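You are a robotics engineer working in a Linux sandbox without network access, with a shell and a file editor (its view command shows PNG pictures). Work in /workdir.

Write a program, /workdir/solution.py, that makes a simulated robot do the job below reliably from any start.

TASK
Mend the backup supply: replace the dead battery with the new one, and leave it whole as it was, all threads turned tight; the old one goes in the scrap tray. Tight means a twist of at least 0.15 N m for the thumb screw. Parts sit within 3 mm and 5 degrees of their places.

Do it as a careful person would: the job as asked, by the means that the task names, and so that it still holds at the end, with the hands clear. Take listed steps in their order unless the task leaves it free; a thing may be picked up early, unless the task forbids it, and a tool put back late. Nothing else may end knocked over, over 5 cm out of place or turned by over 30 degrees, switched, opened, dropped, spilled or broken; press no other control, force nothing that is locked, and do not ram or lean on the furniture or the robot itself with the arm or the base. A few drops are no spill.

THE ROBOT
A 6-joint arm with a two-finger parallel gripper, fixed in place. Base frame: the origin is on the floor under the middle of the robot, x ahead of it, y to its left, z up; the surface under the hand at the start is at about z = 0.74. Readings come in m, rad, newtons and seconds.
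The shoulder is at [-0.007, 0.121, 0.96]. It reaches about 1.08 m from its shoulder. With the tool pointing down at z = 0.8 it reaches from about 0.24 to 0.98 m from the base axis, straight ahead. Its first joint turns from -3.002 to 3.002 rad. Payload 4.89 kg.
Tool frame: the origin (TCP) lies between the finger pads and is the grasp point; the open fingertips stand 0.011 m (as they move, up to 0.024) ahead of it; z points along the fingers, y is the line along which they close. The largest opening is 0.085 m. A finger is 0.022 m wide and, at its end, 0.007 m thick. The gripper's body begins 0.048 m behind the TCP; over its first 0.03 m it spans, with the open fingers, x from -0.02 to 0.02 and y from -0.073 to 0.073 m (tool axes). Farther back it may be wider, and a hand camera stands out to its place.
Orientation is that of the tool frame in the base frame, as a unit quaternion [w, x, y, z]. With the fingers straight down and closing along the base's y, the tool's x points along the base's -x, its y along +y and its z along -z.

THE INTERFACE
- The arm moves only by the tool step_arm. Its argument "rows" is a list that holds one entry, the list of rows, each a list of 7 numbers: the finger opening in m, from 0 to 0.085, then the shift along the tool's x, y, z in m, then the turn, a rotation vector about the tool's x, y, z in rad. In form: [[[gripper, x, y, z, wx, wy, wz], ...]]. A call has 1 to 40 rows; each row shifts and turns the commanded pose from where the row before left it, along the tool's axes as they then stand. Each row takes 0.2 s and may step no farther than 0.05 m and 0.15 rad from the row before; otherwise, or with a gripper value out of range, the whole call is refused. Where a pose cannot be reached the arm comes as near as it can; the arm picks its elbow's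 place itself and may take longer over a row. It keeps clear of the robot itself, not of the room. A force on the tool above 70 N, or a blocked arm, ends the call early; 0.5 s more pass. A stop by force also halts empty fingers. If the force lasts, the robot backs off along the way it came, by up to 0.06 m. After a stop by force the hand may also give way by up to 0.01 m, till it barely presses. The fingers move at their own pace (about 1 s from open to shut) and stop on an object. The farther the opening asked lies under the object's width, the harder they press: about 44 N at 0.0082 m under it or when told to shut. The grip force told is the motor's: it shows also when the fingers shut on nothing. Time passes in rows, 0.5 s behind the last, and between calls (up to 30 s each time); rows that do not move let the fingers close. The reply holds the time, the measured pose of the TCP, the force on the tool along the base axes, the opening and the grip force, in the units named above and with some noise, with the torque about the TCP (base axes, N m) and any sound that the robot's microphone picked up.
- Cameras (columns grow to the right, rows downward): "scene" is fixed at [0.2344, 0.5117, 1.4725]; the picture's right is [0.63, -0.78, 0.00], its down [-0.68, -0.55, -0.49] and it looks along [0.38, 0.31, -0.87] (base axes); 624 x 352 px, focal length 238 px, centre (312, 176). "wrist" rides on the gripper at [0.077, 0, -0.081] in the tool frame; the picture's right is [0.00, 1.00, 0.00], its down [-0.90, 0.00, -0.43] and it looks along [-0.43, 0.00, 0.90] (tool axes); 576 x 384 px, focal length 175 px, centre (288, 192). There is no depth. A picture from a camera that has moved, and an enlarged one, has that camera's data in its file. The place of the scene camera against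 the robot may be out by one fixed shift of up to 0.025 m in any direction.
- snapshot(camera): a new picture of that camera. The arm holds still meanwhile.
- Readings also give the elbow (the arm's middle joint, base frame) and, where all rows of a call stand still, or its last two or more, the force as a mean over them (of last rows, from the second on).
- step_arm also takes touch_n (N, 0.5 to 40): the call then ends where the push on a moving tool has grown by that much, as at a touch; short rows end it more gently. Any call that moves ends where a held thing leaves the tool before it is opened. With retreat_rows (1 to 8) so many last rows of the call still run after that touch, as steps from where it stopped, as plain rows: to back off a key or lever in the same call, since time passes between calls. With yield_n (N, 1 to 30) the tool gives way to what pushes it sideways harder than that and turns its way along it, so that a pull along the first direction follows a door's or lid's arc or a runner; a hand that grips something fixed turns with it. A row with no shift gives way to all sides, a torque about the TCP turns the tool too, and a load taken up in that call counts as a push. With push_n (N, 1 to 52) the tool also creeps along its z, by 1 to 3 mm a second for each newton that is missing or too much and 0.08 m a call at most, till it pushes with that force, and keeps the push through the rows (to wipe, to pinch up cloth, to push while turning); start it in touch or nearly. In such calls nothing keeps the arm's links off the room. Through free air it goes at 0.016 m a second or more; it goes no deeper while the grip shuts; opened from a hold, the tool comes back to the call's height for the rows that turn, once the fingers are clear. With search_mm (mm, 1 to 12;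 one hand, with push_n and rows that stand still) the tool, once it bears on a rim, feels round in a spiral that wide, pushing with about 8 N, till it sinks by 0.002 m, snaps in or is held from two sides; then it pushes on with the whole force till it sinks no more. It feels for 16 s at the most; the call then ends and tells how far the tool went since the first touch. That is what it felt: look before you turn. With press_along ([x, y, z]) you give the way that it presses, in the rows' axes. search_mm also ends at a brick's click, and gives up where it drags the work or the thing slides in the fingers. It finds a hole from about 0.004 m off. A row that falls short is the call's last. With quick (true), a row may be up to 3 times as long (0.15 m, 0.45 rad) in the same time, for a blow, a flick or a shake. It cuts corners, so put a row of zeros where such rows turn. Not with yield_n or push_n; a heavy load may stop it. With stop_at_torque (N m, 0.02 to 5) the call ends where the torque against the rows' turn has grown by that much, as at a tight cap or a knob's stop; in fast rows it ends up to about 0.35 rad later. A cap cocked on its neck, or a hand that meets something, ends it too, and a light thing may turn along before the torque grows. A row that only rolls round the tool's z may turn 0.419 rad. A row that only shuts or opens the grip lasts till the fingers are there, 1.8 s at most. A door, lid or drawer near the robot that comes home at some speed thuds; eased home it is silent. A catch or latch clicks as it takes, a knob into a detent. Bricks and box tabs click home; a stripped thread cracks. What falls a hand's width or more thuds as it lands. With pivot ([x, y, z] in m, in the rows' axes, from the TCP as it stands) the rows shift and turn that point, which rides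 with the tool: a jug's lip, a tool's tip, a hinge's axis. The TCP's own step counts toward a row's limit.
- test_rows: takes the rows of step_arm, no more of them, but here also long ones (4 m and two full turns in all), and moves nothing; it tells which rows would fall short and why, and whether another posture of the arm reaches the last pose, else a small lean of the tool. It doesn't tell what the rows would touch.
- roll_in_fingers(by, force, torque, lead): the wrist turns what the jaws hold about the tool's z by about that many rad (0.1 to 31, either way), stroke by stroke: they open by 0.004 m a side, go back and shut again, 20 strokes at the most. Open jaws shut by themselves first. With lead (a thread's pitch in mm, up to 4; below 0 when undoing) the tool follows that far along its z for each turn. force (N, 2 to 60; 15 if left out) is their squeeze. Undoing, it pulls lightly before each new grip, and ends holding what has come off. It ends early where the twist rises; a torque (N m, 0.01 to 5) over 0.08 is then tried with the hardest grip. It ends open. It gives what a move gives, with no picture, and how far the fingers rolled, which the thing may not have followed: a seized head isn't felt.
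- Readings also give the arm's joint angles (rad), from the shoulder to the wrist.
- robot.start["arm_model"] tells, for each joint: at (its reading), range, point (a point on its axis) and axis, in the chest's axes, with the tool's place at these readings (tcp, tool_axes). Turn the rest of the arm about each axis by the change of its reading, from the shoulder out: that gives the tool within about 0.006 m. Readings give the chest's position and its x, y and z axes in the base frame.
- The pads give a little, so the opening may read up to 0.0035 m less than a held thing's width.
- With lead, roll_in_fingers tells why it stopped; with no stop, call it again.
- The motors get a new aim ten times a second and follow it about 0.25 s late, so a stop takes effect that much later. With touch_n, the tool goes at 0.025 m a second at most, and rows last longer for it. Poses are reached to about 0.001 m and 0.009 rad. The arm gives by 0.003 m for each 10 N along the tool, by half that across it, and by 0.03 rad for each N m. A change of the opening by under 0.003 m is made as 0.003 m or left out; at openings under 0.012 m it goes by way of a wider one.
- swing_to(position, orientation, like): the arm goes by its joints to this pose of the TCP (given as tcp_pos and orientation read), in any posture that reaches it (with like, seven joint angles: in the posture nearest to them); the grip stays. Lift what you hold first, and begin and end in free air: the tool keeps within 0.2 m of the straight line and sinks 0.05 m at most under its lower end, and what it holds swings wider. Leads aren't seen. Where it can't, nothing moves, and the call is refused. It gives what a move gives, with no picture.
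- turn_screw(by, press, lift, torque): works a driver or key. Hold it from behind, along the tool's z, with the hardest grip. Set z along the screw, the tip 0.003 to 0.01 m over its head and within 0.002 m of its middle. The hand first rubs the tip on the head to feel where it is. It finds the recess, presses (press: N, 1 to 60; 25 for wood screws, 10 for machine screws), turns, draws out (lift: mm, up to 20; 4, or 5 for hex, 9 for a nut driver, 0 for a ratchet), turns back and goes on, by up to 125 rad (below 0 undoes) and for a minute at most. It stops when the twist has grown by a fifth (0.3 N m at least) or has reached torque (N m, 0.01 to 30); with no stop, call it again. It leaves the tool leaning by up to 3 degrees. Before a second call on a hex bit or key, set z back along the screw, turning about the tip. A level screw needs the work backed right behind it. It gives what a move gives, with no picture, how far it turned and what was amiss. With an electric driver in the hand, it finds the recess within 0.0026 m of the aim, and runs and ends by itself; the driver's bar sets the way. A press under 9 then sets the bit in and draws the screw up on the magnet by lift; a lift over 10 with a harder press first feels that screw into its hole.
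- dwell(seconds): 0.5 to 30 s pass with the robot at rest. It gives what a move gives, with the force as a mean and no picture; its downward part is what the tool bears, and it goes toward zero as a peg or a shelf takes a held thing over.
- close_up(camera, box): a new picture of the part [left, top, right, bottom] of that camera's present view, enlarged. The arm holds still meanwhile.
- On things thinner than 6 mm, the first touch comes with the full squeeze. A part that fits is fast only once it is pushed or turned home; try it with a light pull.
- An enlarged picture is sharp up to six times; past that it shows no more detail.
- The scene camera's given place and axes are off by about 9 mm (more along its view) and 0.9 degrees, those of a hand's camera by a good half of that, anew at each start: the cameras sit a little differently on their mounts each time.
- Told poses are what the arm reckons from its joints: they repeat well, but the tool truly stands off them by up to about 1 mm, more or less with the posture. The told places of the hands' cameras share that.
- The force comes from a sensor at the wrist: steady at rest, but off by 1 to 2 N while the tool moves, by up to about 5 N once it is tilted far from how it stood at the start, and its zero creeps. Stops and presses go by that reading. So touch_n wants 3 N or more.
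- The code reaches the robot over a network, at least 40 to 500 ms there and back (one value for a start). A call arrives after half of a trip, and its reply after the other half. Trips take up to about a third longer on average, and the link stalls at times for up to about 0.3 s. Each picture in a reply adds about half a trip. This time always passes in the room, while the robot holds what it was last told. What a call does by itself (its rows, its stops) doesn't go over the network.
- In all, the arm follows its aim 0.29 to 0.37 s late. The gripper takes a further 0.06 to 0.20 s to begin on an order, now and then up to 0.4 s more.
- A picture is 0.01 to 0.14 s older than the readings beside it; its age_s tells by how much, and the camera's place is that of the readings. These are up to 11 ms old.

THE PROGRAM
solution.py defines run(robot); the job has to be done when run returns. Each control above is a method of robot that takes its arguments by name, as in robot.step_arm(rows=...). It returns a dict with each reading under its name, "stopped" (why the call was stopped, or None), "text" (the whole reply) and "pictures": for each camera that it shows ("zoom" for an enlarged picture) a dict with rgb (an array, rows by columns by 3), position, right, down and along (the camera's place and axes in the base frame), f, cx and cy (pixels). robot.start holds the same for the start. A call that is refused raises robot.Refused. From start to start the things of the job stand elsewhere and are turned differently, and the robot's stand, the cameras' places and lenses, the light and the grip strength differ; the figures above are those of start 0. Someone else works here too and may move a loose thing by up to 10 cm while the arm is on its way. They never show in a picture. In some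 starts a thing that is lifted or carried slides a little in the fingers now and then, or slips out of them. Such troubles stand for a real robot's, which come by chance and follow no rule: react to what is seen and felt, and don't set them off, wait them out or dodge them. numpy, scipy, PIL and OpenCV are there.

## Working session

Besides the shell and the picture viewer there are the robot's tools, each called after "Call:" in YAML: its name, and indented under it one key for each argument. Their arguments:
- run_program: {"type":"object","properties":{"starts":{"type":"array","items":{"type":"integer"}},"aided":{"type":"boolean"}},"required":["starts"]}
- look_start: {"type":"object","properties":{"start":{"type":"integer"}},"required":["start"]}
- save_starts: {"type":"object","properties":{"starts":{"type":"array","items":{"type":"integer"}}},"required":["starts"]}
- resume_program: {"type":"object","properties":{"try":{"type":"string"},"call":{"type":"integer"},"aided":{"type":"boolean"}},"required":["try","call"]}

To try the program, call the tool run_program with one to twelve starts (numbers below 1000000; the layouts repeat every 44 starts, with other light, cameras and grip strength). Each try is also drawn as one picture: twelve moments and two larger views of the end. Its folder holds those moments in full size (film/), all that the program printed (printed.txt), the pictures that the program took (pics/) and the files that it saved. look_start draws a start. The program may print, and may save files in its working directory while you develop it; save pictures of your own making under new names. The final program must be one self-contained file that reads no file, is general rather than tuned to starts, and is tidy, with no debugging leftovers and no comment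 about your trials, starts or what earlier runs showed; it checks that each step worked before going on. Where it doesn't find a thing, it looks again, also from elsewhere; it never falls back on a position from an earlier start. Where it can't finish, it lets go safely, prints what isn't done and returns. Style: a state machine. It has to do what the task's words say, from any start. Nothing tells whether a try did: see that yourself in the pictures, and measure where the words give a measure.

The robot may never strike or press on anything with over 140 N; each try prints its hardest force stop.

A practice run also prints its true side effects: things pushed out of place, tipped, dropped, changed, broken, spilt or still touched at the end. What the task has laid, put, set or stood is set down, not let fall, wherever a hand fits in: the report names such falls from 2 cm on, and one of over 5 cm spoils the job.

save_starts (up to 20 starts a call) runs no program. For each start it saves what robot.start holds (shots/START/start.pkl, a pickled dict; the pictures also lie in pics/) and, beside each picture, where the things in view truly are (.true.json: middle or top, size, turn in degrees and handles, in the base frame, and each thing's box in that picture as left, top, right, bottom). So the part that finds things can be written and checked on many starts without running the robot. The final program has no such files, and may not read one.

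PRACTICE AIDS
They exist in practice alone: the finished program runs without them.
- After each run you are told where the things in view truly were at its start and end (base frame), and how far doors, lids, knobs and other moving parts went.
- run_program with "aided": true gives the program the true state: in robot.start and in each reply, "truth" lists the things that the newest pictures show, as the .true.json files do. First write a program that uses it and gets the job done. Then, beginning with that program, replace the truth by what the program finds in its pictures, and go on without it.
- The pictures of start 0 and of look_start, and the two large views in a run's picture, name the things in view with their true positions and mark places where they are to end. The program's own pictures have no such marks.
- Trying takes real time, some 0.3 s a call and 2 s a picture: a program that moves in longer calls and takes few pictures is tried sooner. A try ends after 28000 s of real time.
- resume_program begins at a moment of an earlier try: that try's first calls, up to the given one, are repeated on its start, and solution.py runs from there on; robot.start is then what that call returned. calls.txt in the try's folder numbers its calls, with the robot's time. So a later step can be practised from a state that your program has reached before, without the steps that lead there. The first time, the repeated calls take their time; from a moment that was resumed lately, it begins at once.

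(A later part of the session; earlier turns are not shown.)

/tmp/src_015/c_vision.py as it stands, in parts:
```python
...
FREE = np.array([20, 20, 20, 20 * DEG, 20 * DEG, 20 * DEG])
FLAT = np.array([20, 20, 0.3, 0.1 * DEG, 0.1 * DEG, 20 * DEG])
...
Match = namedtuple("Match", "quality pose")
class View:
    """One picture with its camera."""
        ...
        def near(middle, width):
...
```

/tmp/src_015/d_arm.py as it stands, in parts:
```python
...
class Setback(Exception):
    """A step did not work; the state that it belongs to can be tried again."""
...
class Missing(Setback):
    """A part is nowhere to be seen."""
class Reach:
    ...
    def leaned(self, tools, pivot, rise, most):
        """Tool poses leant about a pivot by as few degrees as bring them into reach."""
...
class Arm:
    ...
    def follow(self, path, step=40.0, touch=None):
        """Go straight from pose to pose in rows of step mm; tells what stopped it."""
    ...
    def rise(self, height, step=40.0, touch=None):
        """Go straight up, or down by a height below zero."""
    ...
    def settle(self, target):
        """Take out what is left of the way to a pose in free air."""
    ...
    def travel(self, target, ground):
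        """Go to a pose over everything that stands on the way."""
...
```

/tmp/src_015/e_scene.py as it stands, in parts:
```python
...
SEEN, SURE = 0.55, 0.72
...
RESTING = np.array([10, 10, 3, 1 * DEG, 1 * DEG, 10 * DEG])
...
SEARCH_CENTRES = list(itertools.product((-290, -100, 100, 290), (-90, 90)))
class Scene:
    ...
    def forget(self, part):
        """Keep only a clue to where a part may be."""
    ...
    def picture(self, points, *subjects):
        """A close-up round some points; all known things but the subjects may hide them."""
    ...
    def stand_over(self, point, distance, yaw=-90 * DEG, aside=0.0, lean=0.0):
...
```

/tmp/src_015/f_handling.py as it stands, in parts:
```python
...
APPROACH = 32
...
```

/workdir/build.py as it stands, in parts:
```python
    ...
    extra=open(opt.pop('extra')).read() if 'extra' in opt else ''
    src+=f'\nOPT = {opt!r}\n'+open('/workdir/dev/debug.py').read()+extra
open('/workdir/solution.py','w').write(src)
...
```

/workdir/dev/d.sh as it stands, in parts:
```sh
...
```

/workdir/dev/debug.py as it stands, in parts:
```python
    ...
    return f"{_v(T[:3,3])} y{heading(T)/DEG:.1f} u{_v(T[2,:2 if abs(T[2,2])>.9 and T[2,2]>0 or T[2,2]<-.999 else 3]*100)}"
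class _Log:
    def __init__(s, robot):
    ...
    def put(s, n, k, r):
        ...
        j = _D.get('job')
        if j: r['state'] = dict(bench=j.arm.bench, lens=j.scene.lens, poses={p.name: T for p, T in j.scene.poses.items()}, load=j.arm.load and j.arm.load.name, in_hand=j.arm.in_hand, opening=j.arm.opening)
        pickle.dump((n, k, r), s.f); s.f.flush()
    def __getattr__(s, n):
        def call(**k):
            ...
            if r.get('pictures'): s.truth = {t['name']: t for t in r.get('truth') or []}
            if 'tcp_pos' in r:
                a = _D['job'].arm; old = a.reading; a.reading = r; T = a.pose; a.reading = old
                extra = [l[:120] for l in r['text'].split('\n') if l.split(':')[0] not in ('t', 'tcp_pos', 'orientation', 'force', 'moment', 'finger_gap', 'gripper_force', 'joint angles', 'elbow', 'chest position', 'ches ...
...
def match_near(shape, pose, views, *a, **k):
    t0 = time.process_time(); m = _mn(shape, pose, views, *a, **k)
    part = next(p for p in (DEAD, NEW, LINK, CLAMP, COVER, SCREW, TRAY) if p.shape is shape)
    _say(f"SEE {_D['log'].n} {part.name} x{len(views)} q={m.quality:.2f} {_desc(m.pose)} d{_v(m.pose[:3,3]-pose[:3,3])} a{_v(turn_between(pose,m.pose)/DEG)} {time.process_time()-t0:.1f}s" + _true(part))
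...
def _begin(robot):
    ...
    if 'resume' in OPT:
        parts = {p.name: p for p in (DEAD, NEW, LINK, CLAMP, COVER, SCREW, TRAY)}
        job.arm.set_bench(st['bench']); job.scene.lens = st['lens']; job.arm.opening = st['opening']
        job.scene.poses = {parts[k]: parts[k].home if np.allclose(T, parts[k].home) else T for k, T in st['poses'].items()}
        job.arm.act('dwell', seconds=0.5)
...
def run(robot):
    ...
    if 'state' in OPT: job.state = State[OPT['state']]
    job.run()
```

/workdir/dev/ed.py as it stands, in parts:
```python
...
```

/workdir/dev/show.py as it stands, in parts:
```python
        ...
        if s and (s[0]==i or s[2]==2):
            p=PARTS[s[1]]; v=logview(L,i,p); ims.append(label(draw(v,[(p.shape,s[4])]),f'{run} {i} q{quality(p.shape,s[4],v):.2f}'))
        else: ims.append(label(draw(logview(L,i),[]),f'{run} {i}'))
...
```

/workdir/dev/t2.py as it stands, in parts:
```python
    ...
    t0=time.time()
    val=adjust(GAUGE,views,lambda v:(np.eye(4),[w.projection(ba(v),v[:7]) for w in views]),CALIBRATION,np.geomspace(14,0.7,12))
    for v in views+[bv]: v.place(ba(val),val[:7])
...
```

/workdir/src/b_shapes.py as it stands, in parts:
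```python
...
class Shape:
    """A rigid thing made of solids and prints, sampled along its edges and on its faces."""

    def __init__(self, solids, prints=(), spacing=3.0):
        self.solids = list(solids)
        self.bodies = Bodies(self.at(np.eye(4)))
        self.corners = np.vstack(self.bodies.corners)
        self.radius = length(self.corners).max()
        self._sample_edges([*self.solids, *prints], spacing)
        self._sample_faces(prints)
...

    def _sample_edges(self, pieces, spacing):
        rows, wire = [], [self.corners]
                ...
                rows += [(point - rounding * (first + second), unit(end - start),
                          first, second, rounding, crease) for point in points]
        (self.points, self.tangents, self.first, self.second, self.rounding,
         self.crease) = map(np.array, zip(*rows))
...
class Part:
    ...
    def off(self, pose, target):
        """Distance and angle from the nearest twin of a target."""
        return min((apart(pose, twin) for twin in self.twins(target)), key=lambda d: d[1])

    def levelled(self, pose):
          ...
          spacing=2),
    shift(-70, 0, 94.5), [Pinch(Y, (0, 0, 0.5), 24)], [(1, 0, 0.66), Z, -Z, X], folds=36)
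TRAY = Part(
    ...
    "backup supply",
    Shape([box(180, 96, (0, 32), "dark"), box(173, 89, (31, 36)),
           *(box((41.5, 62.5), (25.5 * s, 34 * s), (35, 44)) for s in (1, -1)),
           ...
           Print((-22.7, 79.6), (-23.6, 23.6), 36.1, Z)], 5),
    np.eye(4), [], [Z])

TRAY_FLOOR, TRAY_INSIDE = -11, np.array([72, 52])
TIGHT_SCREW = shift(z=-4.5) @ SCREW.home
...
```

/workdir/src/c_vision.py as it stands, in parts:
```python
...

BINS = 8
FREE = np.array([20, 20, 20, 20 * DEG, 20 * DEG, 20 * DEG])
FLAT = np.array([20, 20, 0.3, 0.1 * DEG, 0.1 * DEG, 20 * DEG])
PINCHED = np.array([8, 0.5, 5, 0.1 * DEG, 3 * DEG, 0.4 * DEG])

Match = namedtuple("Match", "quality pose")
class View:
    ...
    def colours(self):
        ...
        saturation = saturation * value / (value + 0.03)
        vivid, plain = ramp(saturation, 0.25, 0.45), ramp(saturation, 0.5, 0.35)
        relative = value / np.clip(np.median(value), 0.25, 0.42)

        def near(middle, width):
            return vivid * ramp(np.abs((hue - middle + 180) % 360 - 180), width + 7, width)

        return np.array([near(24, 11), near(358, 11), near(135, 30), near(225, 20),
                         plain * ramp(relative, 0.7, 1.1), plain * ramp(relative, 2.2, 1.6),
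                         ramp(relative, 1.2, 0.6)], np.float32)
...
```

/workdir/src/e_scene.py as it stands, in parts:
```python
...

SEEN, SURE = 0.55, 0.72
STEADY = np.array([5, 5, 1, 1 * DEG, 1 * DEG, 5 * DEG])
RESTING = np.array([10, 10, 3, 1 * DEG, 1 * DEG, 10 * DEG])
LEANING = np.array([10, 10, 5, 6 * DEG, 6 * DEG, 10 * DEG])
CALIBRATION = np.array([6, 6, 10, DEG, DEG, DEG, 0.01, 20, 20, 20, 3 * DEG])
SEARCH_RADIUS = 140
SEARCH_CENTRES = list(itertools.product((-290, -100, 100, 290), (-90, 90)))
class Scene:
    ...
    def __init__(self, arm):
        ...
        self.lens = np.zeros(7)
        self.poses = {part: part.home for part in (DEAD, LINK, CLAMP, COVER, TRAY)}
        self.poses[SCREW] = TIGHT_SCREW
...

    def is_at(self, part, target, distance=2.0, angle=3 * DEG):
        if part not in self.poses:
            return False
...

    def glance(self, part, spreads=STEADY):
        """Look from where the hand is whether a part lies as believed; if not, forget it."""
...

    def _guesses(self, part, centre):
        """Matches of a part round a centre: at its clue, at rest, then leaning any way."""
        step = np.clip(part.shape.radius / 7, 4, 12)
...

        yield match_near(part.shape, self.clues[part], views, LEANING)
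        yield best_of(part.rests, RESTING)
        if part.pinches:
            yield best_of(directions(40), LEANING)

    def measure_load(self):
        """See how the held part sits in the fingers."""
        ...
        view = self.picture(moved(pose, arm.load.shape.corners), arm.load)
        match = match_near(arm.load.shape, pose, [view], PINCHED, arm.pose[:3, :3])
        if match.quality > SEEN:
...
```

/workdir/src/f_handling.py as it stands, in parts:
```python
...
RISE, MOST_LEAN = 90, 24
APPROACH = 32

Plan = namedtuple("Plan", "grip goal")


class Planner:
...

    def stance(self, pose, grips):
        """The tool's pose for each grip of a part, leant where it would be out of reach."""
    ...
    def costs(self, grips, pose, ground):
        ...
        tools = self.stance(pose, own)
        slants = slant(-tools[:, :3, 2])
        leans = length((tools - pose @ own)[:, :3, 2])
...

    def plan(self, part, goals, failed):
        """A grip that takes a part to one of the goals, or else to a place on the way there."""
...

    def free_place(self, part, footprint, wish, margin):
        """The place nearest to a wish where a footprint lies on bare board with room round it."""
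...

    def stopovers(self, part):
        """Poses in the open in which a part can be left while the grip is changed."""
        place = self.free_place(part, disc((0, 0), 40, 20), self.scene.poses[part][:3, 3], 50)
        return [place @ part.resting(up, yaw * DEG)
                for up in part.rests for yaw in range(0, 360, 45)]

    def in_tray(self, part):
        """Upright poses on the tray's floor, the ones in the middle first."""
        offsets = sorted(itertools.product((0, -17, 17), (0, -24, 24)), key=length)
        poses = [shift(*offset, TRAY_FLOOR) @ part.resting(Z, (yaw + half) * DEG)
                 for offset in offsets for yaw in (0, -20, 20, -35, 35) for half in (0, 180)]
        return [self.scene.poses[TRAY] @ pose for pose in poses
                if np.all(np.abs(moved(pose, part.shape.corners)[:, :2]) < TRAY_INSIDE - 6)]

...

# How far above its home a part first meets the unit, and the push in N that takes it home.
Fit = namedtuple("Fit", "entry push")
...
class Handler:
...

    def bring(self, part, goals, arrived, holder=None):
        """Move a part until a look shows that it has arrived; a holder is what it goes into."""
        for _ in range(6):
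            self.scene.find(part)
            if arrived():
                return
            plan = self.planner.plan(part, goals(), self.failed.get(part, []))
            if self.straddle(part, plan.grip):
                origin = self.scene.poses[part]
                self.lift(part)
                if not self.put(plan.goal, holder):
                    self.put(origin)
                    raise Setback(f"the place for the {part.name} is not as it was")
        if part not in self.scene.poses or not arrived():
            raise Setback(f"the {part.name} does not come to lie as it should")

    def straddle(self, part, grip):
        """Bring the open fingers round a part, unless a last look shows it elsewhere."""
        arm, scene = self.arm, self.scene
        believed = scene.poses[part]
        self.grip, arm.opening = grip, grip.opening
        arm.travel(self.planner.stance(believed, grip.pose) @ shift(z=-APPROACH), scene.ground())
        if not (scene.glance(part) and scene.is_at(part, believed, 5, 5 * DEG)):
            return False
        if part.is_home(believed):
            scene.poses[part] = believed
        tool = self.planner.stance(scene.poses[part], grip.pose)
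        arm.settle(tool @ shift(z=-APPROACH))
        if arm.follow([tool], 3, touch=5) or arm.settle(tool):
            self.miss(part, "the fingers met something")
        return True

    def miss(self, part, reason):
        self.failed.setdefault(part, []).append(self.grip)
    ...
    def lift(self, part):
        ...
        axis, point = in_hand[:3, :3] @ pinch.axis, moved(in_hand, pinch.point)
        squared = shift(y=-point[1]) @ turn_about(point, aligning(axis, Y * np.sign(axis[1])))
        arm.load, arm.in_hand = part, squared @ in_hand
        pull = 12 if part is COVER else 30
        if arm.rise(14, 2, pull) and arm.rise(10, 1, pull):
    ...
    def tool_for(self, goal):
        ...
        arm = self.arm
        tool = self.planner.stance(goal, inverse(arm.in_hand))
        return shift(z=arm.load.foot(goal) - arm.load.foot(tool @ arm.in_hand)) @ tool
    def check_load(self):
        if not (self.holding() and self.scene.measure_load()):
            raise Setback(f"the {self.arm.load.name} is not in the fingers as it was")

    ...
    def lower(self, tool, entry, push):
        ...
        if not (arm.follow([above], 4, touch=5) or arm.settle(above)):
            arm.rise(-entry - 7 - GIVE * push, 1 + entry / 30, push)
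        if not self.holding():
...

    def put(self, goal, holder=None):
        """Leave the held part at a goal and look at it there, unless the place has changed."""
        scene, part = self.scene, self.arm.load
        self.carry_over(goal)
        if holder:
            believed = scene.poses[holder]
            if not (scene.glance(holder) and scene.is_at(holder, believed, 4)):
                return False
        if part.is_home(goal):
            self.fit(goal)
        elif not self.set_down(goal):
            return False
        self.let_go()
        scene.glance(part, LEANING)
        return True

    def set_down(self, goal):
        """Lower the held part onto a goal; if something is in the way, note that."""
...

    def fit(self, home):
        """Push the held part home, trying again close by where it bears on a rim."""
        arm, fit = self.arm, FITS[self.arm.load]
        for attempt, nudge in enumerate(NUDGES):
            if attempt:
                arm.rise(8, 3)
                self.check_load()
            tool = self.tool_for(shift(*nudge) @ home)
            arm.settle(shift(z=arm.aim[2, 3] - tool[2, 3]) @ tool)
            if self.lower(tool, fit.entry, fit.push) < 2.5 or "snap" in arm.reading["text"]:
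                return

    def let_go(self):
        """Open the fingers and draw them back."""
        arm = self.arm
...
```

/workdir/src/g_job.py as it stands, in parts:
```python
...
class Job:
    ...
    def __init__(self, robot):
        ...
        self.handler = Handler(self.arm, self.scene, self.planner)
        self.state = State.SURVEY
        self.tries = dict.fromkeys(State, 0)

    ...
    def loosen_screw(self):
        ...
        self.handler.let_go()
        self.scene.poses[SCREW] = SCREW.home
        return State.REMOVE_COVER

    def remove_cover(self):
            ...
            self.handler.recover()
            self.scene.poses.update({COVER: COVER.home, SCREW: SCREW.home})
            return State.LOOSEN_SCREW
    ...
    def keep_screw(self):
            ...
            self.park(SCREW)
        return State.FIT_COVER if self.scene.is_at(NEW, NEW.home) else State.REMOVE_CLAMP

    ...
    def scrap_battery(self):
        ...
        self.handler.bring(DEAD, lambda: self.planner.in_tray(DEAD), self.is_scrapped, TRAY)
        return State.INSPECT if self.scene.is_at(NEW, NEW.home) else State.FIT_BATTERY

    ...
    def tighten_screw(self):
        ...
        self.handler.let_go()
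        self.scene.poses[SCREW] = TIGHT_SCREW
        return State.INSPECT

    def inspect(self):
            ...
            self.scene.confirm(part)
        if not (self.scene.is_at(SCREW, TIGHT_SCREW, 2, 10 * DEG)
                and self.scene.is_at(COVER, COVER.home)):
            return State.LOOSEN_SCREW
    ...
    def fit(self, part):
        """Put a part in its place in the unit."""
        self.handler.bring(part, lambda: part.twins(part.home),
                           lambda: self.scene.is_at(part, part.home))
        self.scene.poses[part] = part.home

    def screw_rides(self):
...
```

View /workdir/pics/m.png

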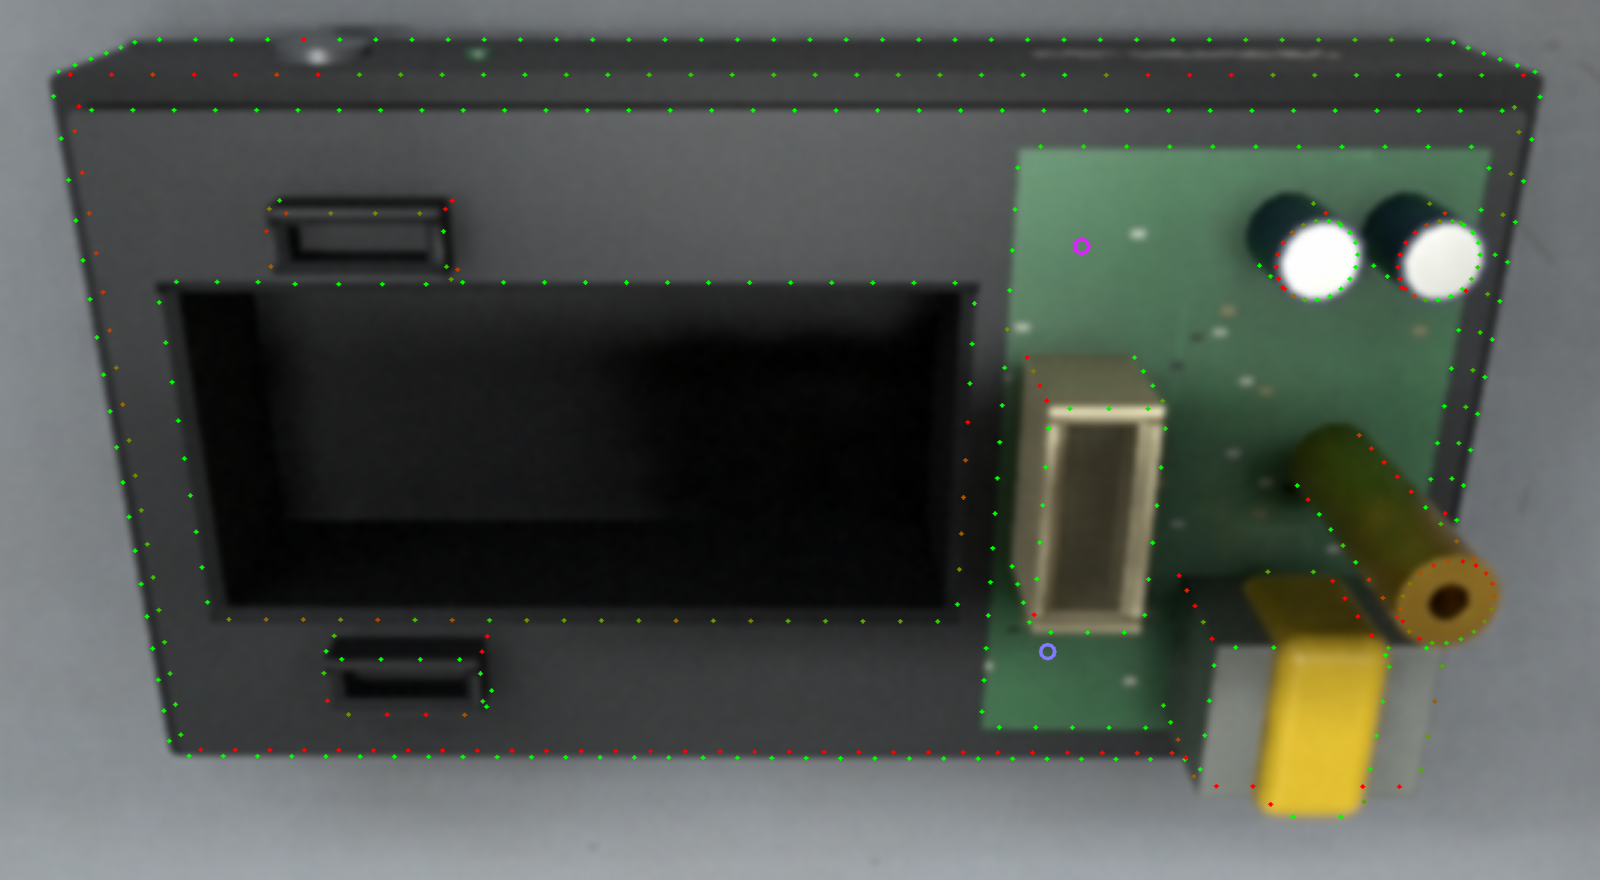

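```bash
cd /workdir && python - <<'E'
exec(open('dev/ed.py').read())
edit('b',
('''    """A rigid thing made of solids and prints, sampled along its edges and on its faces."""

    def __init__(self, solids, prints=(), spacing=3.0):
        self.solids = list(solids)
''','''    """A rigid thing made of solids and prints, sampled along its edges and on its faces.

    Faint solids take up room and hide things, but their edges are not looked for.
    """

    def __init__(self, solids, prints=(), spacing=3.0, faint=()):
        self.solids = [*solids, *faint]
'''),
('self._sample_edges([*self.solids, *prints], spacing)','self._sample_edges([*self.solids, *prints], spacing, faint)'),
('def _sample_edges(self, pieces, spacing):','def _sample_edges(self, pieces, spacing, faint):'),
('first, second, rounding, crease) for point in points]','first, second, rounding, crease)\n                         for point in points if piece not in faint]'),
('''    Shape([box(180, 96, (0, 32), "dark"), box(173''','    np.eye(4), [], [Z])','''    Shape([box(180, 96, (0, 32), "dark"), box((-43, -29.5), 29, (35, 57))],
          [Print((-83.7, -27), (-40.3, 40.3), 36.1, Z, "green"),
           Print((-22.7, 79.6), (-23.6, 23.6), 36.1, Z)], 5,
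          [box(173, 89, (31, 36)), cylinder((-70, 0), 5.5, (35, 78)),
           *(box((41.5, 62.5), (25.5 * s, 34 * s), (35, 44), "grey") for s in (1, -1)),
           box((-80, -55), (-36, -25), (35, 50)), box((-81, -50), (14, 37), (35, 60)),
           box((-72, -57), (11, 38), (35, 66))]),
'''),
)
edit('c',
('PINCHED = np.array([8, 0.5, 5, 0.1 * DEG, 3 * DEG, 0.4 * DEG])\n','''RESTING = np.array([10, 10, 3, 1 * DEG, 1 * DEG, 10 * DEG])
LEANING = np.array([10, 10, 5, 6 * DEG, 6 * DEG, 10 * DEG])
PINCHED = np.array([8, 0.5, 5, 0.1 * DEG, 3 * DEG, 0.4 * DEG])
'''),
('BINS = 8\n','BINS = 8\n\n# How far a pose may be off: along x, y and z, and about them.\n'),
('''        vivid, plain = ramp(saturation, 0.25, 0.45), ramp(saturation, 0.5, 0.35)
''','''        vivid, tinted = ramp(saturation, 0.25, 0.45), ramp(saturation, 0.12, 0.25)
        plain = ramp(saturation, 0.5, 0.35)
'''),
('            return vivid * ramp(np.abs((hue','            return ramp(np.abs((hue'),
('''[near(24, 11), near(358, 11), near(135, 30), near(225, 20),
''','''[vivid * near(24, 11), vivid * near(358, 11),
                         tinted * near(135, 30), vivid * near(225, 20),
'''),
)
edit('e',
('SEEN, SURE = 0.55, 0.72','CALIBRATION','SEEN, SURE = 0.55, 0.66\n'),
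('(DEAD, LINK, CLAMP, COVER, TRAY)}','(BASE, DEAD, LINK, CLAMP, COVER, TRAY)}'),
('''    def is_at(self, part, target, distance=2.0, angle=3 * DEG):
''','''    def home(self, part):
        return self.poses[BASE] @ part.home

    def is_home(self, part):
        return self.is_at(part, self.home(part))

    def is_at(self, part, target, distance=2.5, angle=4 * DEG):
'''),
('    def glance(self','    def _guesses','''    def glance(self, part, spreads=FLAT):
        """Look from where the hand is whether a part lies as believed; if not, forget it."""
        pose = self.poses[part]
        view = self.picture(moved(pose, part.shape.corners), part)
        match = match_near(part.shape, pose, [view], spreads)
        if match.quality > SEEN:
            self.poses[part] = part.levelled(match.pose)
        else:
            self.forget(part)
        return part in self.poses

    def visit(self, part, spreads=FLAT):
        """Go and glance at a part from above."""
        self.stand_over(self.poses[part][:3, 3], 150 + 0.8 * part.shape.radius)
        return self.glance(part, spreads)

    def confirm(self, part):
        """See whether a part still lies as believed, and find it if not."""
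        if part in self.poses:
            self.visit(part, RESTING if part.pinches else FLAT)
        self.find(part)

    def follow_unit(self):
        """See where the unit, which is loose, stands now; what is in it has gone along."""
        base, mark = self.poses[BASE], COVER if self.is_home(COVER) else BASE
        relative = {part: inverse(base) @ pose for part, pose in self.poses.items()}
        if self.visit(mark) or self.search(mark, base[:2, 3]):
            base = shift(*self.poses[mark][:2, 3]) @ turn(Z * heading(self.poses[mark]))
        self.poses.update({part: base @ pose for part, pose in relative.items()
                           if np.all(np.abs(pose[:2, 3]) < UNIT_HALF)})

    def find(self, part):
        """Search for a part whose pose isn't known: first round its clue, then everywhere."""
        if part not in self.poses:
            clue = self.clues[part][:2, 3]
            centres = [clue, *sorted(SEARCH_CENTRES, key=lambda centre: length(centre - clue))]
            if not any(self.search(part, centre) for centre in centres):
                raise Missing(f"the {part.name} is not to be found")

    def search(self, part, centre):
        """Look for a part round a centre; tells whether it is there."""
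        best = Match(SEEN, None)
        for guess in self._guesses(part, np.array([*centre, 25])):
            if guess.quality > 0.8 * best.quality:
                best = max(best, self._examine(part, guess.pose), key=lambda m: m.quality)
            if best.quality > SURE:
                break
        if best.pose is not None:
            twin = min(part.twins(best.pose), key=lambda pose: pose[2, :3] @ -part.rests[0])
            self.poses[part] = part.levelled(twin)
        return part in self.poses

    def _examine(self, part, pose):
        """The match of a part near a pose, any way round, from two close views."""
        views = []
        for aside in (40, -40):
            self.stand_over(pose[:3, 3], 150 + 0.8 * part.shape.radius, aside=aside)
            views.append(self.picture(moved(pose, part.shape.corners), part))
        return max((match_near(part.shape, pose @ turn(np.pi * axis), views, FREE)
                    for axis in (0 * Z, X, Y, Z)), key=lambda match: match.quality)

'''),
('"""Matches of a part round a centre: at its clue, at rest, then leaning any way."""','"""Matches of a part round a centre: at its clue or home, at rest, leaning any way."""'),
('''views, LEANING)
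        yield best_of(part.rests''','''views, LEANING)
        if part.pinches:
            yield match_near(part.shape, self.home(part), views, LEANING)
        yield best_of(part.rests'''),
('    def measure_load(self):','    def measure_load(self, spreads):'),
('[view], PINCHED, arm','[view], spreads, arm'),
)
edit('b',('TRAY_FLOOR, TRAY_INSIDE =','UNIT_HALF = np.array([90, 48])\nTRAY_FLOOR, TRAY_INSIDE ='),
('''        return min((apart(pose, twin) for twin in self.twins(target)), key=lambda d: d[1])
''','''        return min((apart(pose, twin) for twin in self.twins(target)), key=lambda d: d[1])
'''),('folds=36','folds=120'))
edit('f',
('''APPROACH = 32

Plan = namedtuple("Plan", "grip goal")''','''APPROACH = 32
STOPOVER = (180, -70)

# The holder is the part that the goal lies in, if any.
Plan = namedtuple("Plan", "grip goal holder")'''),
('    def stance(self','        slants =','''    def stance(self, part, pose, grips):
        """The tool's pose for each grip of a part, leant where it would be out of reach."""
        pivot = moved(pose, part.pinches[0].point)
        return self.arm.reach.leaned(pose @ grips, pivot, RISE, MOST_LEAN)

    def costs(self, part, grips, pose, ground):
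        """How awkward each grip is with the part at a pose; infinite where it can't be had."""
        own = np.array([grip.pose for grip in grips])
        tools = self.stance(part, pose, own)
'''),
('    def plan(self','    def free_place','''    def pickups(self, part, ground, failed):
        """The grips by which a part can be taken up as it lies, and their costs."""
        pose, grips = self.scene.poses[part], part.grips
        costs = self.costs(part, grips, pose, ground) + [grip.cost for grip in grips]
        for bad in failed:
            costs += [0.6 * (grip.pinch is bad.pinch and grip.pose[:3, 0] @ bad.pose[:3, 0] > 0.9)
                      for grip in grips]
        usable = np.flatnonzero(costs < np.inf)
        if not len(usable):
            raise Setback(f"the fingers cannot get at the {part.name}")
        leant = inverse(pose) @ self.stance(part, pose, np.array([grip.pose for grip in grips]))
        return [grips[i]._replace(pose=leant[i]) for i in usable], costs[usable]

    def plan(self, part, goals, holder, failed):
        """A grip that takes a part to one of the goals, or else to a place on the way there."""
        ground = self.scene.ground(part)
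        pickups, first = self.pickups(part, ground, failed)

        def table(grips, poses, fitting=False):
            costs = np.array([self.costs(part, grips, pose, ground) for pose in poses])
            return np.where([not fitting or part.fits_by(grip) for grip in grips], costs, np.inf)

        totals = first + table(pickups, goals, holder is BASE)
        totals += np.linspace(0, 0.1, len(goals))[:, None]
        if totals.min() == np.inf:
            last = table(part.grips, goals[::len(goals) // 8 + 1], holder is BASE).min(0)
            goals, holder = self.stopovers(part), None
            between = table(part.grips, goals) + [grip.cost for grip in part.grips]
            onward = (between + last).min(1)
            onward = np.minimum(onward, 2 + (between + (between + onward[:, None]).min(0)).min(1))
            totals = first + table(pickups, goals) + onward[:, None]
        if totals.min() == np.inf:
            raise Setback(f"no grip turns the {part.name} the right way up")
        goal, grip = np.unravel_index(totals.argmin(), totals.shape)
        return Plan(pickups[grip], goals[goal], holder)

'''),
('    def stopovers','    def in_tray','''    def stopovers(self, part):
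        """Poses in the open in which a part can be left while the grip is changed."""
        place = self.free_place(part, disc((0, 0), max(40, 0.8 * part.shape.radius), 20),
                                STOPOVER, 50)
        return [place @ part.resting(up, yaw * DEG)
                for up in part.rests for yaw in range(0, 360, 45)]

    def aside(self, part, grip):
        """The stopover that is easiest with the grip that the part is held in."""
        ground = self.scene.ground(part)
        return min(self.stopovers(part), key=lambda pose: self.costs(part, [grip], pose, ground)[0])

'''),
('# How far above its home','NUDGES','''# How far above its home a part first meets the unit, the push in N that takes it home,
# and how far from home it may then seem to be.
Fit = namedtuple("Fit", "entry push slack")
FITS = {NEW: Fit(31, 12, 2.5), LINK: Fit(8, 30, 2), CLAMP: Fit(7, 30, 2),
        COVER: Fit(9, 10, 1.5), SCREW: Fit(8, 4, 1.8)}
'''),
('    def bring(self','    def miss(self','''    def bring(self, part, goals, arrived, holder=None):
        """Move a part until a look shows that it has arrived; a holder is what it goes into."""
        for _ in range(6):
            self.scene.find(part)
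            if arrived():
                return
            plan = self.planner.plan(part, goals(), holder, self.failed.get(part, []))
            if self.straddle(part, plan.grip):
                self.lift(part)
                if not self.put(plan.goal, plan.holder):
                    self.put(self.planner.aside(part, plan.grip))
                    raise Setback(f"the place for the {part.name} does not take it")
        if part not in self.scene.poses or not arrived():
            raise Setback(f"the {part.name} does not come to lie as it should")

    def straddle(self, part, grip):
        """Bring the open fingers round a part, unless a last look shows it elsewhere."""
        arm, scene = self.arm, self.scene
        believed, arm.opening = scene.poses[part], grip.opening
        tool = self.planner.stance(part, believed, grip.pose)
        arm.travel(tool @ shift(z=-APPROACH), scene.ground())
        if not (scene.glance(part) and scene.is_at(part, believed, 5)):
            return False
        self.grip, tool = grip, self.planner.stance(part, scene.poses[part], grip.pose)
        arm.settle(tool @ shift(z=-APPROACH))
        if arm.follow([tool], 3, touch=5) or arm.settle(tool):
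            self.miss(part, "the fingers met something")
        return True

'''),
('''        squared = shift(y=-point[1]) @ turn_about(point, aligning(axis, Y * np.sign(axis[1])))
        arm.load, arm.in_hand = part, squared @ in_hand
''','''        if self.grip.is_square:
            in_hand = turn_about(point, aligning(axis, Y * np.sign(axis[1]))) @ in_hand
        arm.load, arm.in_hand = part, shift(y=-point[1]) @ in_hand
'''),
('self.planner.stance(goal, inverse','self.planner.stance(arm.load, goal, inverse'),
('''        if not (self.holding() and self.scene.measure_load()):
''','''        spreads = PINCHED if self.grip.is_square else LEANING
        if not (self.holding() and self.scene.measure_load(spreads)):
'''),
('arm.rise(-entry - 7 - GIVE * push,','arm.rise(-entry - 7 - 2 * GIVE * push,'),
('    def put(self','    def set_down','''    def put(self, goal, holder=None):
        """Leave the held part at a goal and look at it there, unless the place won't take it."""
        scene, part = self.scene, self.arm.load
        self.carry_over(goal)
        if holder is TRAY:
            believed = scene.poses[TRAY]
            if not (scene.glance(TRAY) and scene.is_at(TRAY, believed, 6)):
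                return False
        if not (self.fit(goal) if holder is BASE else self.set_down(goal)):
            return False
        self.let_go()
        scene.glance(part, LEANING)
        return True

'''),
('    def fit(self','    def let_go','''    def fit(self, home):
        """Push the held part home, trying again close by where it bears on a rim."""
        arm, fit = self.arm, FITS[self.arm.load]
        for nudge in NUDGES:
            tool = self.tool_for(shift(*nudge) @ home)
            arm.settle(shift(z=arm.aim[2, 3] - tool[2, 3]) @ tool)
            missing = self.lower(tool, fit.entry, fit.push)
            if -3.5 < missing < fit.slack or "snap" in arm.reading["text"]:
                return True
            arm.rise(8, 3)
            self.check_load()
        return False

'''),
)
edit('g',
('''            try:
                self.state =''','''            try:
                if self.state is not State.SURVEY:
                    self.scene.follow_unit()
                self.state ='''),
('''        self.scene.poses[SCREW] = SCREW.home
''','''        self.scene.poses[SCREW] = self.scene.home(SCREW)
'''),
('{COVER: COVER.home, SCREW: SCREW.home}','{part: self.scene.home(part) for part in (COVER, SCREW)}'),
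('State.FIT_COVER if self.scene.is_at(NEW, NEW.home)','State.FIT_COVER if self.scene.is_home(NEW)'),
('State.INSPECT if self.scene.is_at(NEW, NEW.home)','State.INSPECT if self.scene.is_home(NEW)'),
('''        self.scene.poses[SCREW] = TIGHT_SCREW
''','''        self.scene.poses[SCREW] = self.scene.poses[BASE] @ TIGHT_SCREW
'''),
('''        if not (self.scene.is_at(SCREW, TIGHT_SCREW, 2, 10 * DEG)
                and self.scene.is_at(COVER, COVER.home)):''','''        if not (self.scene.is_at(SCREW, self.scene.poses[BASE] @ TIGHT_SCREW)
                and self.scene.is_home(COVER)):'''),
('''        self.handler.bring(part, lambda: part.twins(part.home),
                           lambda: self.scene.is_at(part, part.home))
        self.scene.poses[part] = part.home
''','''        home = self.scene.home(part)
        self.handler.bring(part, lambda: part.twins(home), lambda: self.scene.is_home(part), BASE)
        self.scene.poses[part] = home
'''),
)
edit('dev/debug.py',
("for p in (DEAD, NEW, LINK, CLAMP, COVER, SCREW, TRAY) if","for p in (DEAD, NEW, LINK, CLAMP, COVER, SCREW, TRAY, BASE) if"),
("for p in (DEAD, NEW, LINK, CLAMP, COVER, SCREW, TRAY)}","for p in (DEAD, NEW, LINK, CLAMP, COVER, SCREW, TRAY, BASE)}"),
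("job.scene.poses = {parts[k]: parts[k].home if np.allclose(T, parts[k].home) else T for k, T in st['poses'].items()}","job.scene.poses = {BASE: np.eye(4), **{parts[k]: T for k, T in st['poses'].items()}}; job.scene.clues.update({parts[k]: T for k, T in st.get('clues', {}).items()})"),
("load=j.arm.load and","clues={p.name: T for p, T in j.scene.clues.items()}, load=j.arm.load and"),
("            if 'tcp_pos' in r:\n","            if r.get('t', 0) > float(OPT.get('cap', 1700)): raise _Cap\n            if 'tcp_pos' in r:\n"),
("class _Log:","class _Cap(Exception): pass\nclass _Log:"),
("    job.run()","    try: job.run()\n    except _Cap: print('TIME CAP')"),
)
E
python build.py from=015_start0:FIT_CLAMP; python - <<'E'
exec(open('/workdir/dev/t.py').read())
L=readlog('/workdir/runs/015_start0/log.pkl',120); st=L[100][2]['state']
i=132
p=json.load(open(f'/workdir/runs/008_start0/pics/{i}_zoom.json')); p['rgb']=np.array(Image.open(f'/workdir/runs/008_start0/pics/{i}_zoom.png').convert('RGB'))
v=View(p); v.place(st['bench'],st['lens']); v.screens=Bodies(FIXTURES)
m=match_near(BASE.shape,np.eye(4),[v],FLAT);print(m.quality,desc(m.pose))
E
cat dev/t2.py | head -30
```

```text
resume 015_start0 call 147
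1722 lines
0.8555152725383637 [ 0.  -0.3  0.7] yaw -0.1 up [-0. -0.  1.]
exec(open('/workdir/dev/t.py').read())
# offline calibration on the 011 logs
ims=[]
for s in (0,1,3,7,9,10):
    L=readlog(f'runs/011_start{s}/log.pkl')
    th={t['name']:t for t in L[0][2]['truth']}
    c=np.array(th['supply cover']['centre'])*1000; B0=shift(c[0],c[1],752)@turn(Z*-45*DEG)
    views=[];last=L[0][2]
    for n,k,r in L[1:]:
        if 'tcp_pos' in r: last=r
        if n=='snapshot' and not views:
            v=View(r['pictures']['wrist']); v.place(B0,np.zeros(7)); v.screens=Bodies(hand(85,False).at(inverse(B0)@toolpose(last)))
            m=find_station(v,disc((0,0),60,20),np.arange(-12,12,4)*DEG); B=B0@shift(*m.pose[:3,3])@turn(Z*heading(m.pose))
        if n in('close_up','snapshot'):
            v=View(list(r['pictures'].values())[0]); v.place(B,np.zeros(7)); v.screens=Bodies(hand(85,False).at(inverse(B)@toolpose(last))); views.append(v)
    bv=views.pop()
    ba=lambda v:B@shift(*v[7:10])@turn(Z*v[10])
    t0=time.time()
    val=adjust(GAUGE,views,lambda v:(np.eye(4),[w.projection(ba(v),v[:7]) for w in views]),CALIBRATION,np.geomspace(14,0.7,12))
    for v in views+[bv]: v.place(ba(val),val[:7])
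    print(s,f'q0 {m.quality:.2f}',m.pose[:3,3],'lens',val[:3],val[3:6]/DEG,round(val[6],4),'bench',desc(inverse(B0)@ba(val)),np.array([quality(GAUGE,np.eye(4),v) for v in views]),round(time.time()-t0,1))
    b=th['new battery']; T=inverse(ba(val))@shift(*(np.array(b['centre'])*1000-[0,0,3.2]))@turn(Z*b['yaw']*DEG)
    t0=time.time(); pl=disc((280,80),140,8)
    ms=best_matches(NEW.shape,lying_poses(NEW,NEW.rests,pl,8,Bodies(FIXTURES)),[bv],8)
    print('   true',desc(T),round(fitted(NEW.shape,T,[bv]).quality,2),'found',desc(ms[0].pose),np.array([m.quality for m in ms[:5]]),round(time.time()-t0,1))
    ims+=[draw(bv,[(NEW.shape,ms[0].pose)])]
    if s==9: extra=[draw(v,[(GAUGE,np.eye(4))]) for v in views[3:]]
sheet(ims+extra)
```

Call:
resume_program:
  try: "015_start0"
  call: 147
  aided: true

```text
start 0: the program ran to its end; ended at 830 s after 64 calls; force stops 0; side effects: none; picture: runs/016_start0/film.png
truly, at the start (base frame, m): new battery middle [0.597, 0.45, 0.781], turned -159.0 degrees; supply cover middle [0.424, 0.601, 0.816], turned -45.0 degrees; thumb screw middle [0.375, 0.651, 0.835], turned -45.0 degrees; ups scrap top [0.308, 0.831, 0.756], turned -45.0 degrees; backup supply unit middle [0.424, 0.601, 0.791], turned -45.0 degrees; grey job board middle [0.431, 0.608, 0.746], turned -45.0 degrees
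truly, at the end (base frame, m): supply cover middle [0.424, 0.601, 0.817], turned -45.0 degrees; thumb screw middle [0.375, 0.65, 0.835], turned 22.0 degrees; dead battery middle [0.308, 0.831, 0.785], turned -45.0 degrees; scrap tray middle [0.308, 0.831, 0.767], turned -45.0 degrees; backup supply unit middle [0.424, 0.601, 0.791], turned -45.0 degrees; backup supply leaflet middle [0.639, 0.794, 0.873], turned -45.0 degrees; grey job board middle [0.431, 0.608, 0.746], turned -45.0 degrees
The supply is mended.
```

```bash
cd /workdir && dev/d.sh 016_start0 148 220 | sed 's/ d(.*s TRUE/ TRUE/' | cut -c1-170
```

```text
  148 dwel t=538.6 (-24.3 -0.1 102.8) y0.1 u(0.1 0.2) F(0.2 -0.4 -0.5) gap=56.1/0.1
  149 step17 t=543.1 (1.4 30.6 154.4) y-90.0 u(0.4 0) F(-0.2 0.1 -0.7) gap=84.8/0.2
SEE 150 backup supply x1 q=0.89 (0 -0.1 0.8) y0.1 u(0 0) TRUE (0.9 0 39) yaw -0.0 tilt 0
STATE FIT_CLAMP after call 150
PLAN battery clamp grip (0 0 26.8) y-0.0 u(0 0) open 34 goal (52 0 58) y-89.9 u(0 0) 0.6s
  151 step10 t=548.6 (69.6 -104.1 81.3) y-90.0 u(0.9 0.4) F(0.4 0.1 0.3) gap=34.0/0.1
SEE 152 battery clamp x1 q=0.90 (69.9 -104.2 22.6) y-89.8 u(0.8 0.3) TRUE (70.9 -103.9 17) yaw -0.0 tilt 0
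  153 step12T5 t=553.1 (69.2 -104.2 48.9) y-90.0 u(0 0.4) F(0.2 0.2 -0.2) gap=34.0/0.1
  154 step3 t=555.2 (69.2 -104.2 49) y-90.0 u(0 0.4) F(0 0.3 -0.2) gap=16.5/43.8
  155 step9T30 t=558.0 (69.4 -104.1 62.8) y-90.0 u(0 0.4) F(0 0.6 -0.7) gap=16.5/43.8
SEE 156 battery clamp x1 q=0.60 (68.6 -103.8 36.1) y-89.7 u(0.3 -0.4) TRUE (70.1 -103.2 32) yaw -0.0 tilt 2
  157 step12 t=562.7 (52.4 0.1 118.9) y-90.0 u(0 0.4) F(-0.1 -0.1 -0.3) gap=15.8/43.6
SEE 158 battery clamp x1 q=0.67 (51.5 0.7 91.5) y-89.4 u(-0.8 -0.3) TRUE (53.2 0 88) yaw -0.0 tilt 2
  159 step2 t=565.1 (52.2 0.3 120) y-90.4 u(0.9 -0.5) F(0.2 -0.2 -0.4) gap=15.8/44.0
  160 step2 t=566.5 (52.2 0.3 120) y-90.4 u(0.9 -0.5) F(-0.1 -0.4 -0.4) gap=15.8/43.8
  161 step2 t=568.0 (52.9 -0.7 120.8) y-90.3 u(0.9 0.4) F(-0.1 0.8 -0.5) gap=15.8/43.6
  162 step8T5 t=570.6 (52.7 -0.6 96.4) y-90.3 u(0.9 0.4) F(-0.4 -0.1 -0.4) gap=15.8/43.1
  163 step27T30 t=576.1 (52.8 0 85.5) y-90.4 u(0.1 0.9) F(0.2 0.4 2.8) gap=15.8/43.9 heard: snap stopped in row 23: TOUCH
  164 step3 t=578.1 (52.6 -1 84.4) y-90.4 u(1.1 0) F(0 0.1 -0.4) gap=33.7/0.1
  165 step4 t=580.0 (52.6 -1 116.8) y-90.4 u(1.1 0) F(-1 0.1 -0.6) gap=33.7/0.0
SEE 166 battery clamp x1 q=0.96 (52.1 0 58.8) y-90.3 u(0.3 0.2) TRUE (53.2 0 55) yaw -0.0 tilt 0
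  167 step7 t=584.1 (0.6 29.6 154.9) y-89.9 u(-0.2 -0.1) F(0.5 0.2 -0.8) gap=85.1/0.1
SEE 168 backup supply x1 q=0.87 (0 -0.2 0.8) y0.1 u(0 0) TRUE (0.9 0 39) yaw -0.0 tilt 0
STATE FIT_COVER after call 168
PLAN cover grip (0 0 51.8) y-0.0 u(0 0) open 34 goal (0 -0.2 57) y0.1 u(0 0) 0.1s
  169 step17 t=590.3 (-220 -79.2 109.1) y-0.3 u(0.3 0.3) F(-0.5 0.2 0.5) gap=34.3/0.0
SEE 170 cover x1 q=0.74 (-220.3 -79.5 24.8) y-0.1 u(0.1 -0.1) TRUE (-219.8 -79.2 32) yaw -0.0 tilt 0
  171 step12T5 t=594.7 (-219.9 -79.2 77) y-0.3 u(0.3 0.3) F(-0.1 0.5 0.3) gap=34.3/0.1
  172 step3 t=596.9 (-219.8 -79.2 77.1) y0.2 u(0.3 0.3) F(0.8 -0.4 0.6) gap=15.8/43.9
  173 step9T12 t=599.8 (-220.3 -79.1 90.6) y0.2 u(0.3 0.3) F(-0.1 0.5 -1.8) gap=15.8/43.9
SEE 174 cover x1 q=0.78 (-220.1 -79.2 38.1) y0.1 u(-0.1 -0.3) TRUE (-219.1 -78.4 46) yaw -0.0 tilt 0
  175 step19 t=605.6 (0.2 -0.6 128.5) y0.2 u(0.3 -0.3) F(0.3 0.4 -1.4) gap=15.8/44.0
SEE 176 cover x1 q=0.78 (-0.2 0.1 76.1) y0.1 u(-0.1 0.3) TRUE (0.9 0 84) yaw -0.0 tilt 0
  177 step3T5 t=608.3 (-0.1 -0.5 122.4) y0.2 u(0.3 -0.3) F(-0.6 0.7 -0.9) gap=15.8/43.9
  178 step18T10 t=612.2 (-0.1 -0.2 109.3) y0.2 u(-0.4 0) F(0.5 0.8 -0.1) gap=15.8/43.4 stopped in row 15: TOUCH
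  179 step3 t=614.2 (-0.1 -0.1 109.2) y0.2 u(0.4 0) F(-0.2 1.2 0) gap=34.3/0.0
  180 step4 t=616.0 (-0.2 -0.6 141) y0.2 u(0.4 0) F(-0.3 0.4 -0.6) gap=34.3/0.1
SEE 181 cover x1 q=0.88 (-0.5 -0.1 57.3) y0.2 u(-0.3 -0.8) TRUE (0.9 0 65) yaw -0.0 tilt 0
  182 step17 t=622.2 (1.2 29.6 210) y-90.0 u(-0.3 -0.3) F(-0.2 0.5 -0.7) gap=85.1/0.0
  183 step2 t=623.6 (1.2 29.6 210) y-90.0 u(-0.3 -0.3) F(-0.4 0.7 -0.7) gap=85.1/0.1
  184 step2 t=625.0 (1.2 29.6 208.7) y-90.0 u(-0.3 -0.3) F(-0.2 0.9 -0.4) gap=85.1/0.1
SEE 185 cover x1 q=0.87 (-0.3 -0.2 57.2) y0.2 u(0 0) TRUE (0.9 0 65) yaw -0.0 tilt 0
STATE FIT_SCREW after call 185
  186 step8 t=628.6 (-69.9 44.4 175.6) y-90.0 u(-0.2 0.6) F(-0.2 0.2 0.5) gap=85.1/0.1
SEE 187 thumb screw x1 q=0.95 (-69.9 -0.1 95) y-4.8 u(0 -0.1) TRUE (-68.4 0 87) yaw 122.0 tilt 0
  188 step8 t=632.5 (0.4 30.1 209) y-90.0 u(-0.2 0.6) F(-0.7 0.1 -0.1) gap=85.1/0.0
SEE 189 cover x1 q=0.90 (-0.2 -0.3 57) y0.2 u(0 0) TRUE (0.9 0 65) yaw -0.0 tilt 0
STATE TIGHTEN_SCREW after call 189
  190 step8 t=636.8 (-70.6 -0.1 145.3) y-90.0 u(0.1 -0.2) F(-0.3 0.6 -0.2) gap=41.6/0.1
  191 step12T5 t=640.2 (-70.3 -0.1 113.6) y-90.0 u(0.1 -0.2) F(-0.1 1.1 -0.7) gap=41.6/0.0
  192 roll t=706.3 (-69.9 0.2 113.1) y130.0 u(0.5 0.7) F(0.1 0.6 0.5) gap=35.6/0.0 fingers rolled: 18.151 strokes: 7
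  193 step18 t=710.9 (-70.1 -0.3 113.6) y-89.9 u(-0.5 -0.4) F(-0.6 0.8 0.1) gap=42.2/0.1
  194 roll t=778.9 (-69.1 -0.5 112.1) y129.7 u(-0.1 0.7) F(-0.7 1.1 -0.5) gap=35.6/0.1 fingers rolled: 18.151 strokes: 7
  195 step18 t=783.5 (-70.1 -0.8 112) y-90.0 u(-0.3 0.1) F(-0.7 0.8 -0.6) gap=42.2/0.0
  196 roll t=800.3 (-69.3 -0.2 112) y-165.0 u(-0.2 -0.1) F(0.4 0.6 -0.7) gap=35.6/0.1 fingers rolled: 1.676 strokes: 3 stopped: the twist at the wrist rose to the torque 
  197 step3 t=802.1 (-69.3 -0.2 112) y-165.0 u(-0.2 -0.1) F(0.5 0.6 -0.6) gap=42.2/0.1
  198 step4 t=803.9 (-69.3 -0.3 143.8) y-165.0 u(-0.2 0.1) F(-0.4 0.5 -0.5) gap=42.2/0.1
  199 step15 t=808.8 (1.1 30.6 208.9) y-90.0 u(-0.3 0.1) F(-0.9 0.6 -0.8) gap=85.1/0.2
SEE 200 cover x1 q=0.91 (-0.2 -0.1 57.1) y0.2 u(0 0) TRUE (0.9 0 65) yaw -0.0 tilt 0
STATE INSPECT after call 200
  201 step8 t=812.3 (-69.2 43.9 174) y-90.0 u(-0.3 0.1) F(0.3 0.4 -0.1) gap=85.1/0.1
SEE 202 thumb screw x1 q=0.95 (-69.9 0 91.2) y-4.7 u(0.1 0.1) TRUE (-68.4 0 83) yaw 67.0 tilt 0
  203 step8 t=816.0 (0.2 29.9 209.3) y-90.0 u(-0.3 0.1) F(-0.7 0.4 0.2) gap=85.1/0.1
SEE 204 cover x1 q=0.92 (-0.4 -0.2 57.2) y0.2 u(-0.1 -0.2) TRUE (0.9 0 65) yaw -0.0 tilt 0
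  205 step12 t=820.5 (-241.9 107.9 157.9) y-89.8 u(-2.6 1.5) F(-0.1 0.3 -0.3) gap=85.1/0.1
  206 step2 t=821.9 (-241.9 107.9 158) y-89.8 u(-2.6 1.5) F(-0.1 0.1 -0.1) gap=85.1/0.1
  207 step2 t=823.4 (-241.9 108.9 158.2) y-89.8 u(-2.6 1.5) F(-0.4 -0.1 -0.2) gap=85.1/0.1
SEE 208 scrap tray x1 q=0.80 (-245.7 79.6 13.3) y0.1 u(-1.3 -1.1) TRUE (-243.8 80.7 15) yaw -0.0 tilt 0
  209 step6 t=826.9 (-242.2 114.2 147) y-89.8 u(-3.4 1.4) F(-1 1.1 -0.6) gap=85.1/0.0
SEE 210 dead battery x1 q=0.86 (-244.9 79.8 30.6) y0.1 u(0.3 0.1) TRUE (-243.8 80.7 33) yaw -0.0 tilt 0
  211 step3 t=829.8 (-242.4 114.2 199.8) y-89.8 u(-3.4 1.4) F(-0.2 0.6 -0.8) gap=85.1/0.1
```

View /workdir/runs/016_start0/film.png

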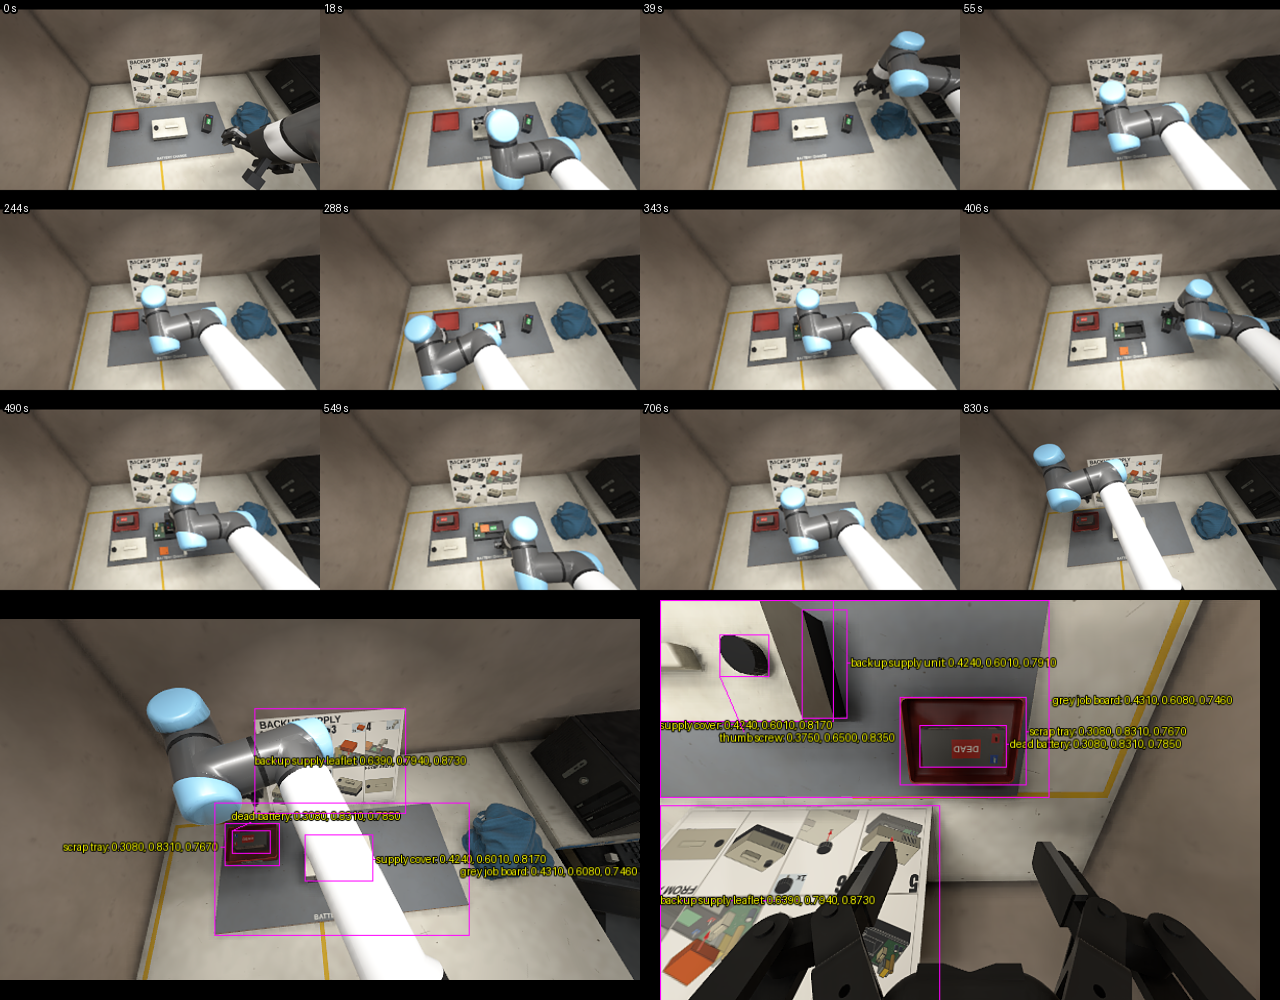

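```bash
cd /workdir && sed -i 's/draw(v,\[(p.shape,s\[4\])\])/drawq(v,p.shape,s[4])/; s/^sheet(ims.*/sheet(ims,3 if len(ims)>4 else 2,size=(576,384) if len(ims)>4 else (768,512))/' dev/show.py && python dev/show.py 016_start0:156,158,170,208
```

```text
(no output)
```

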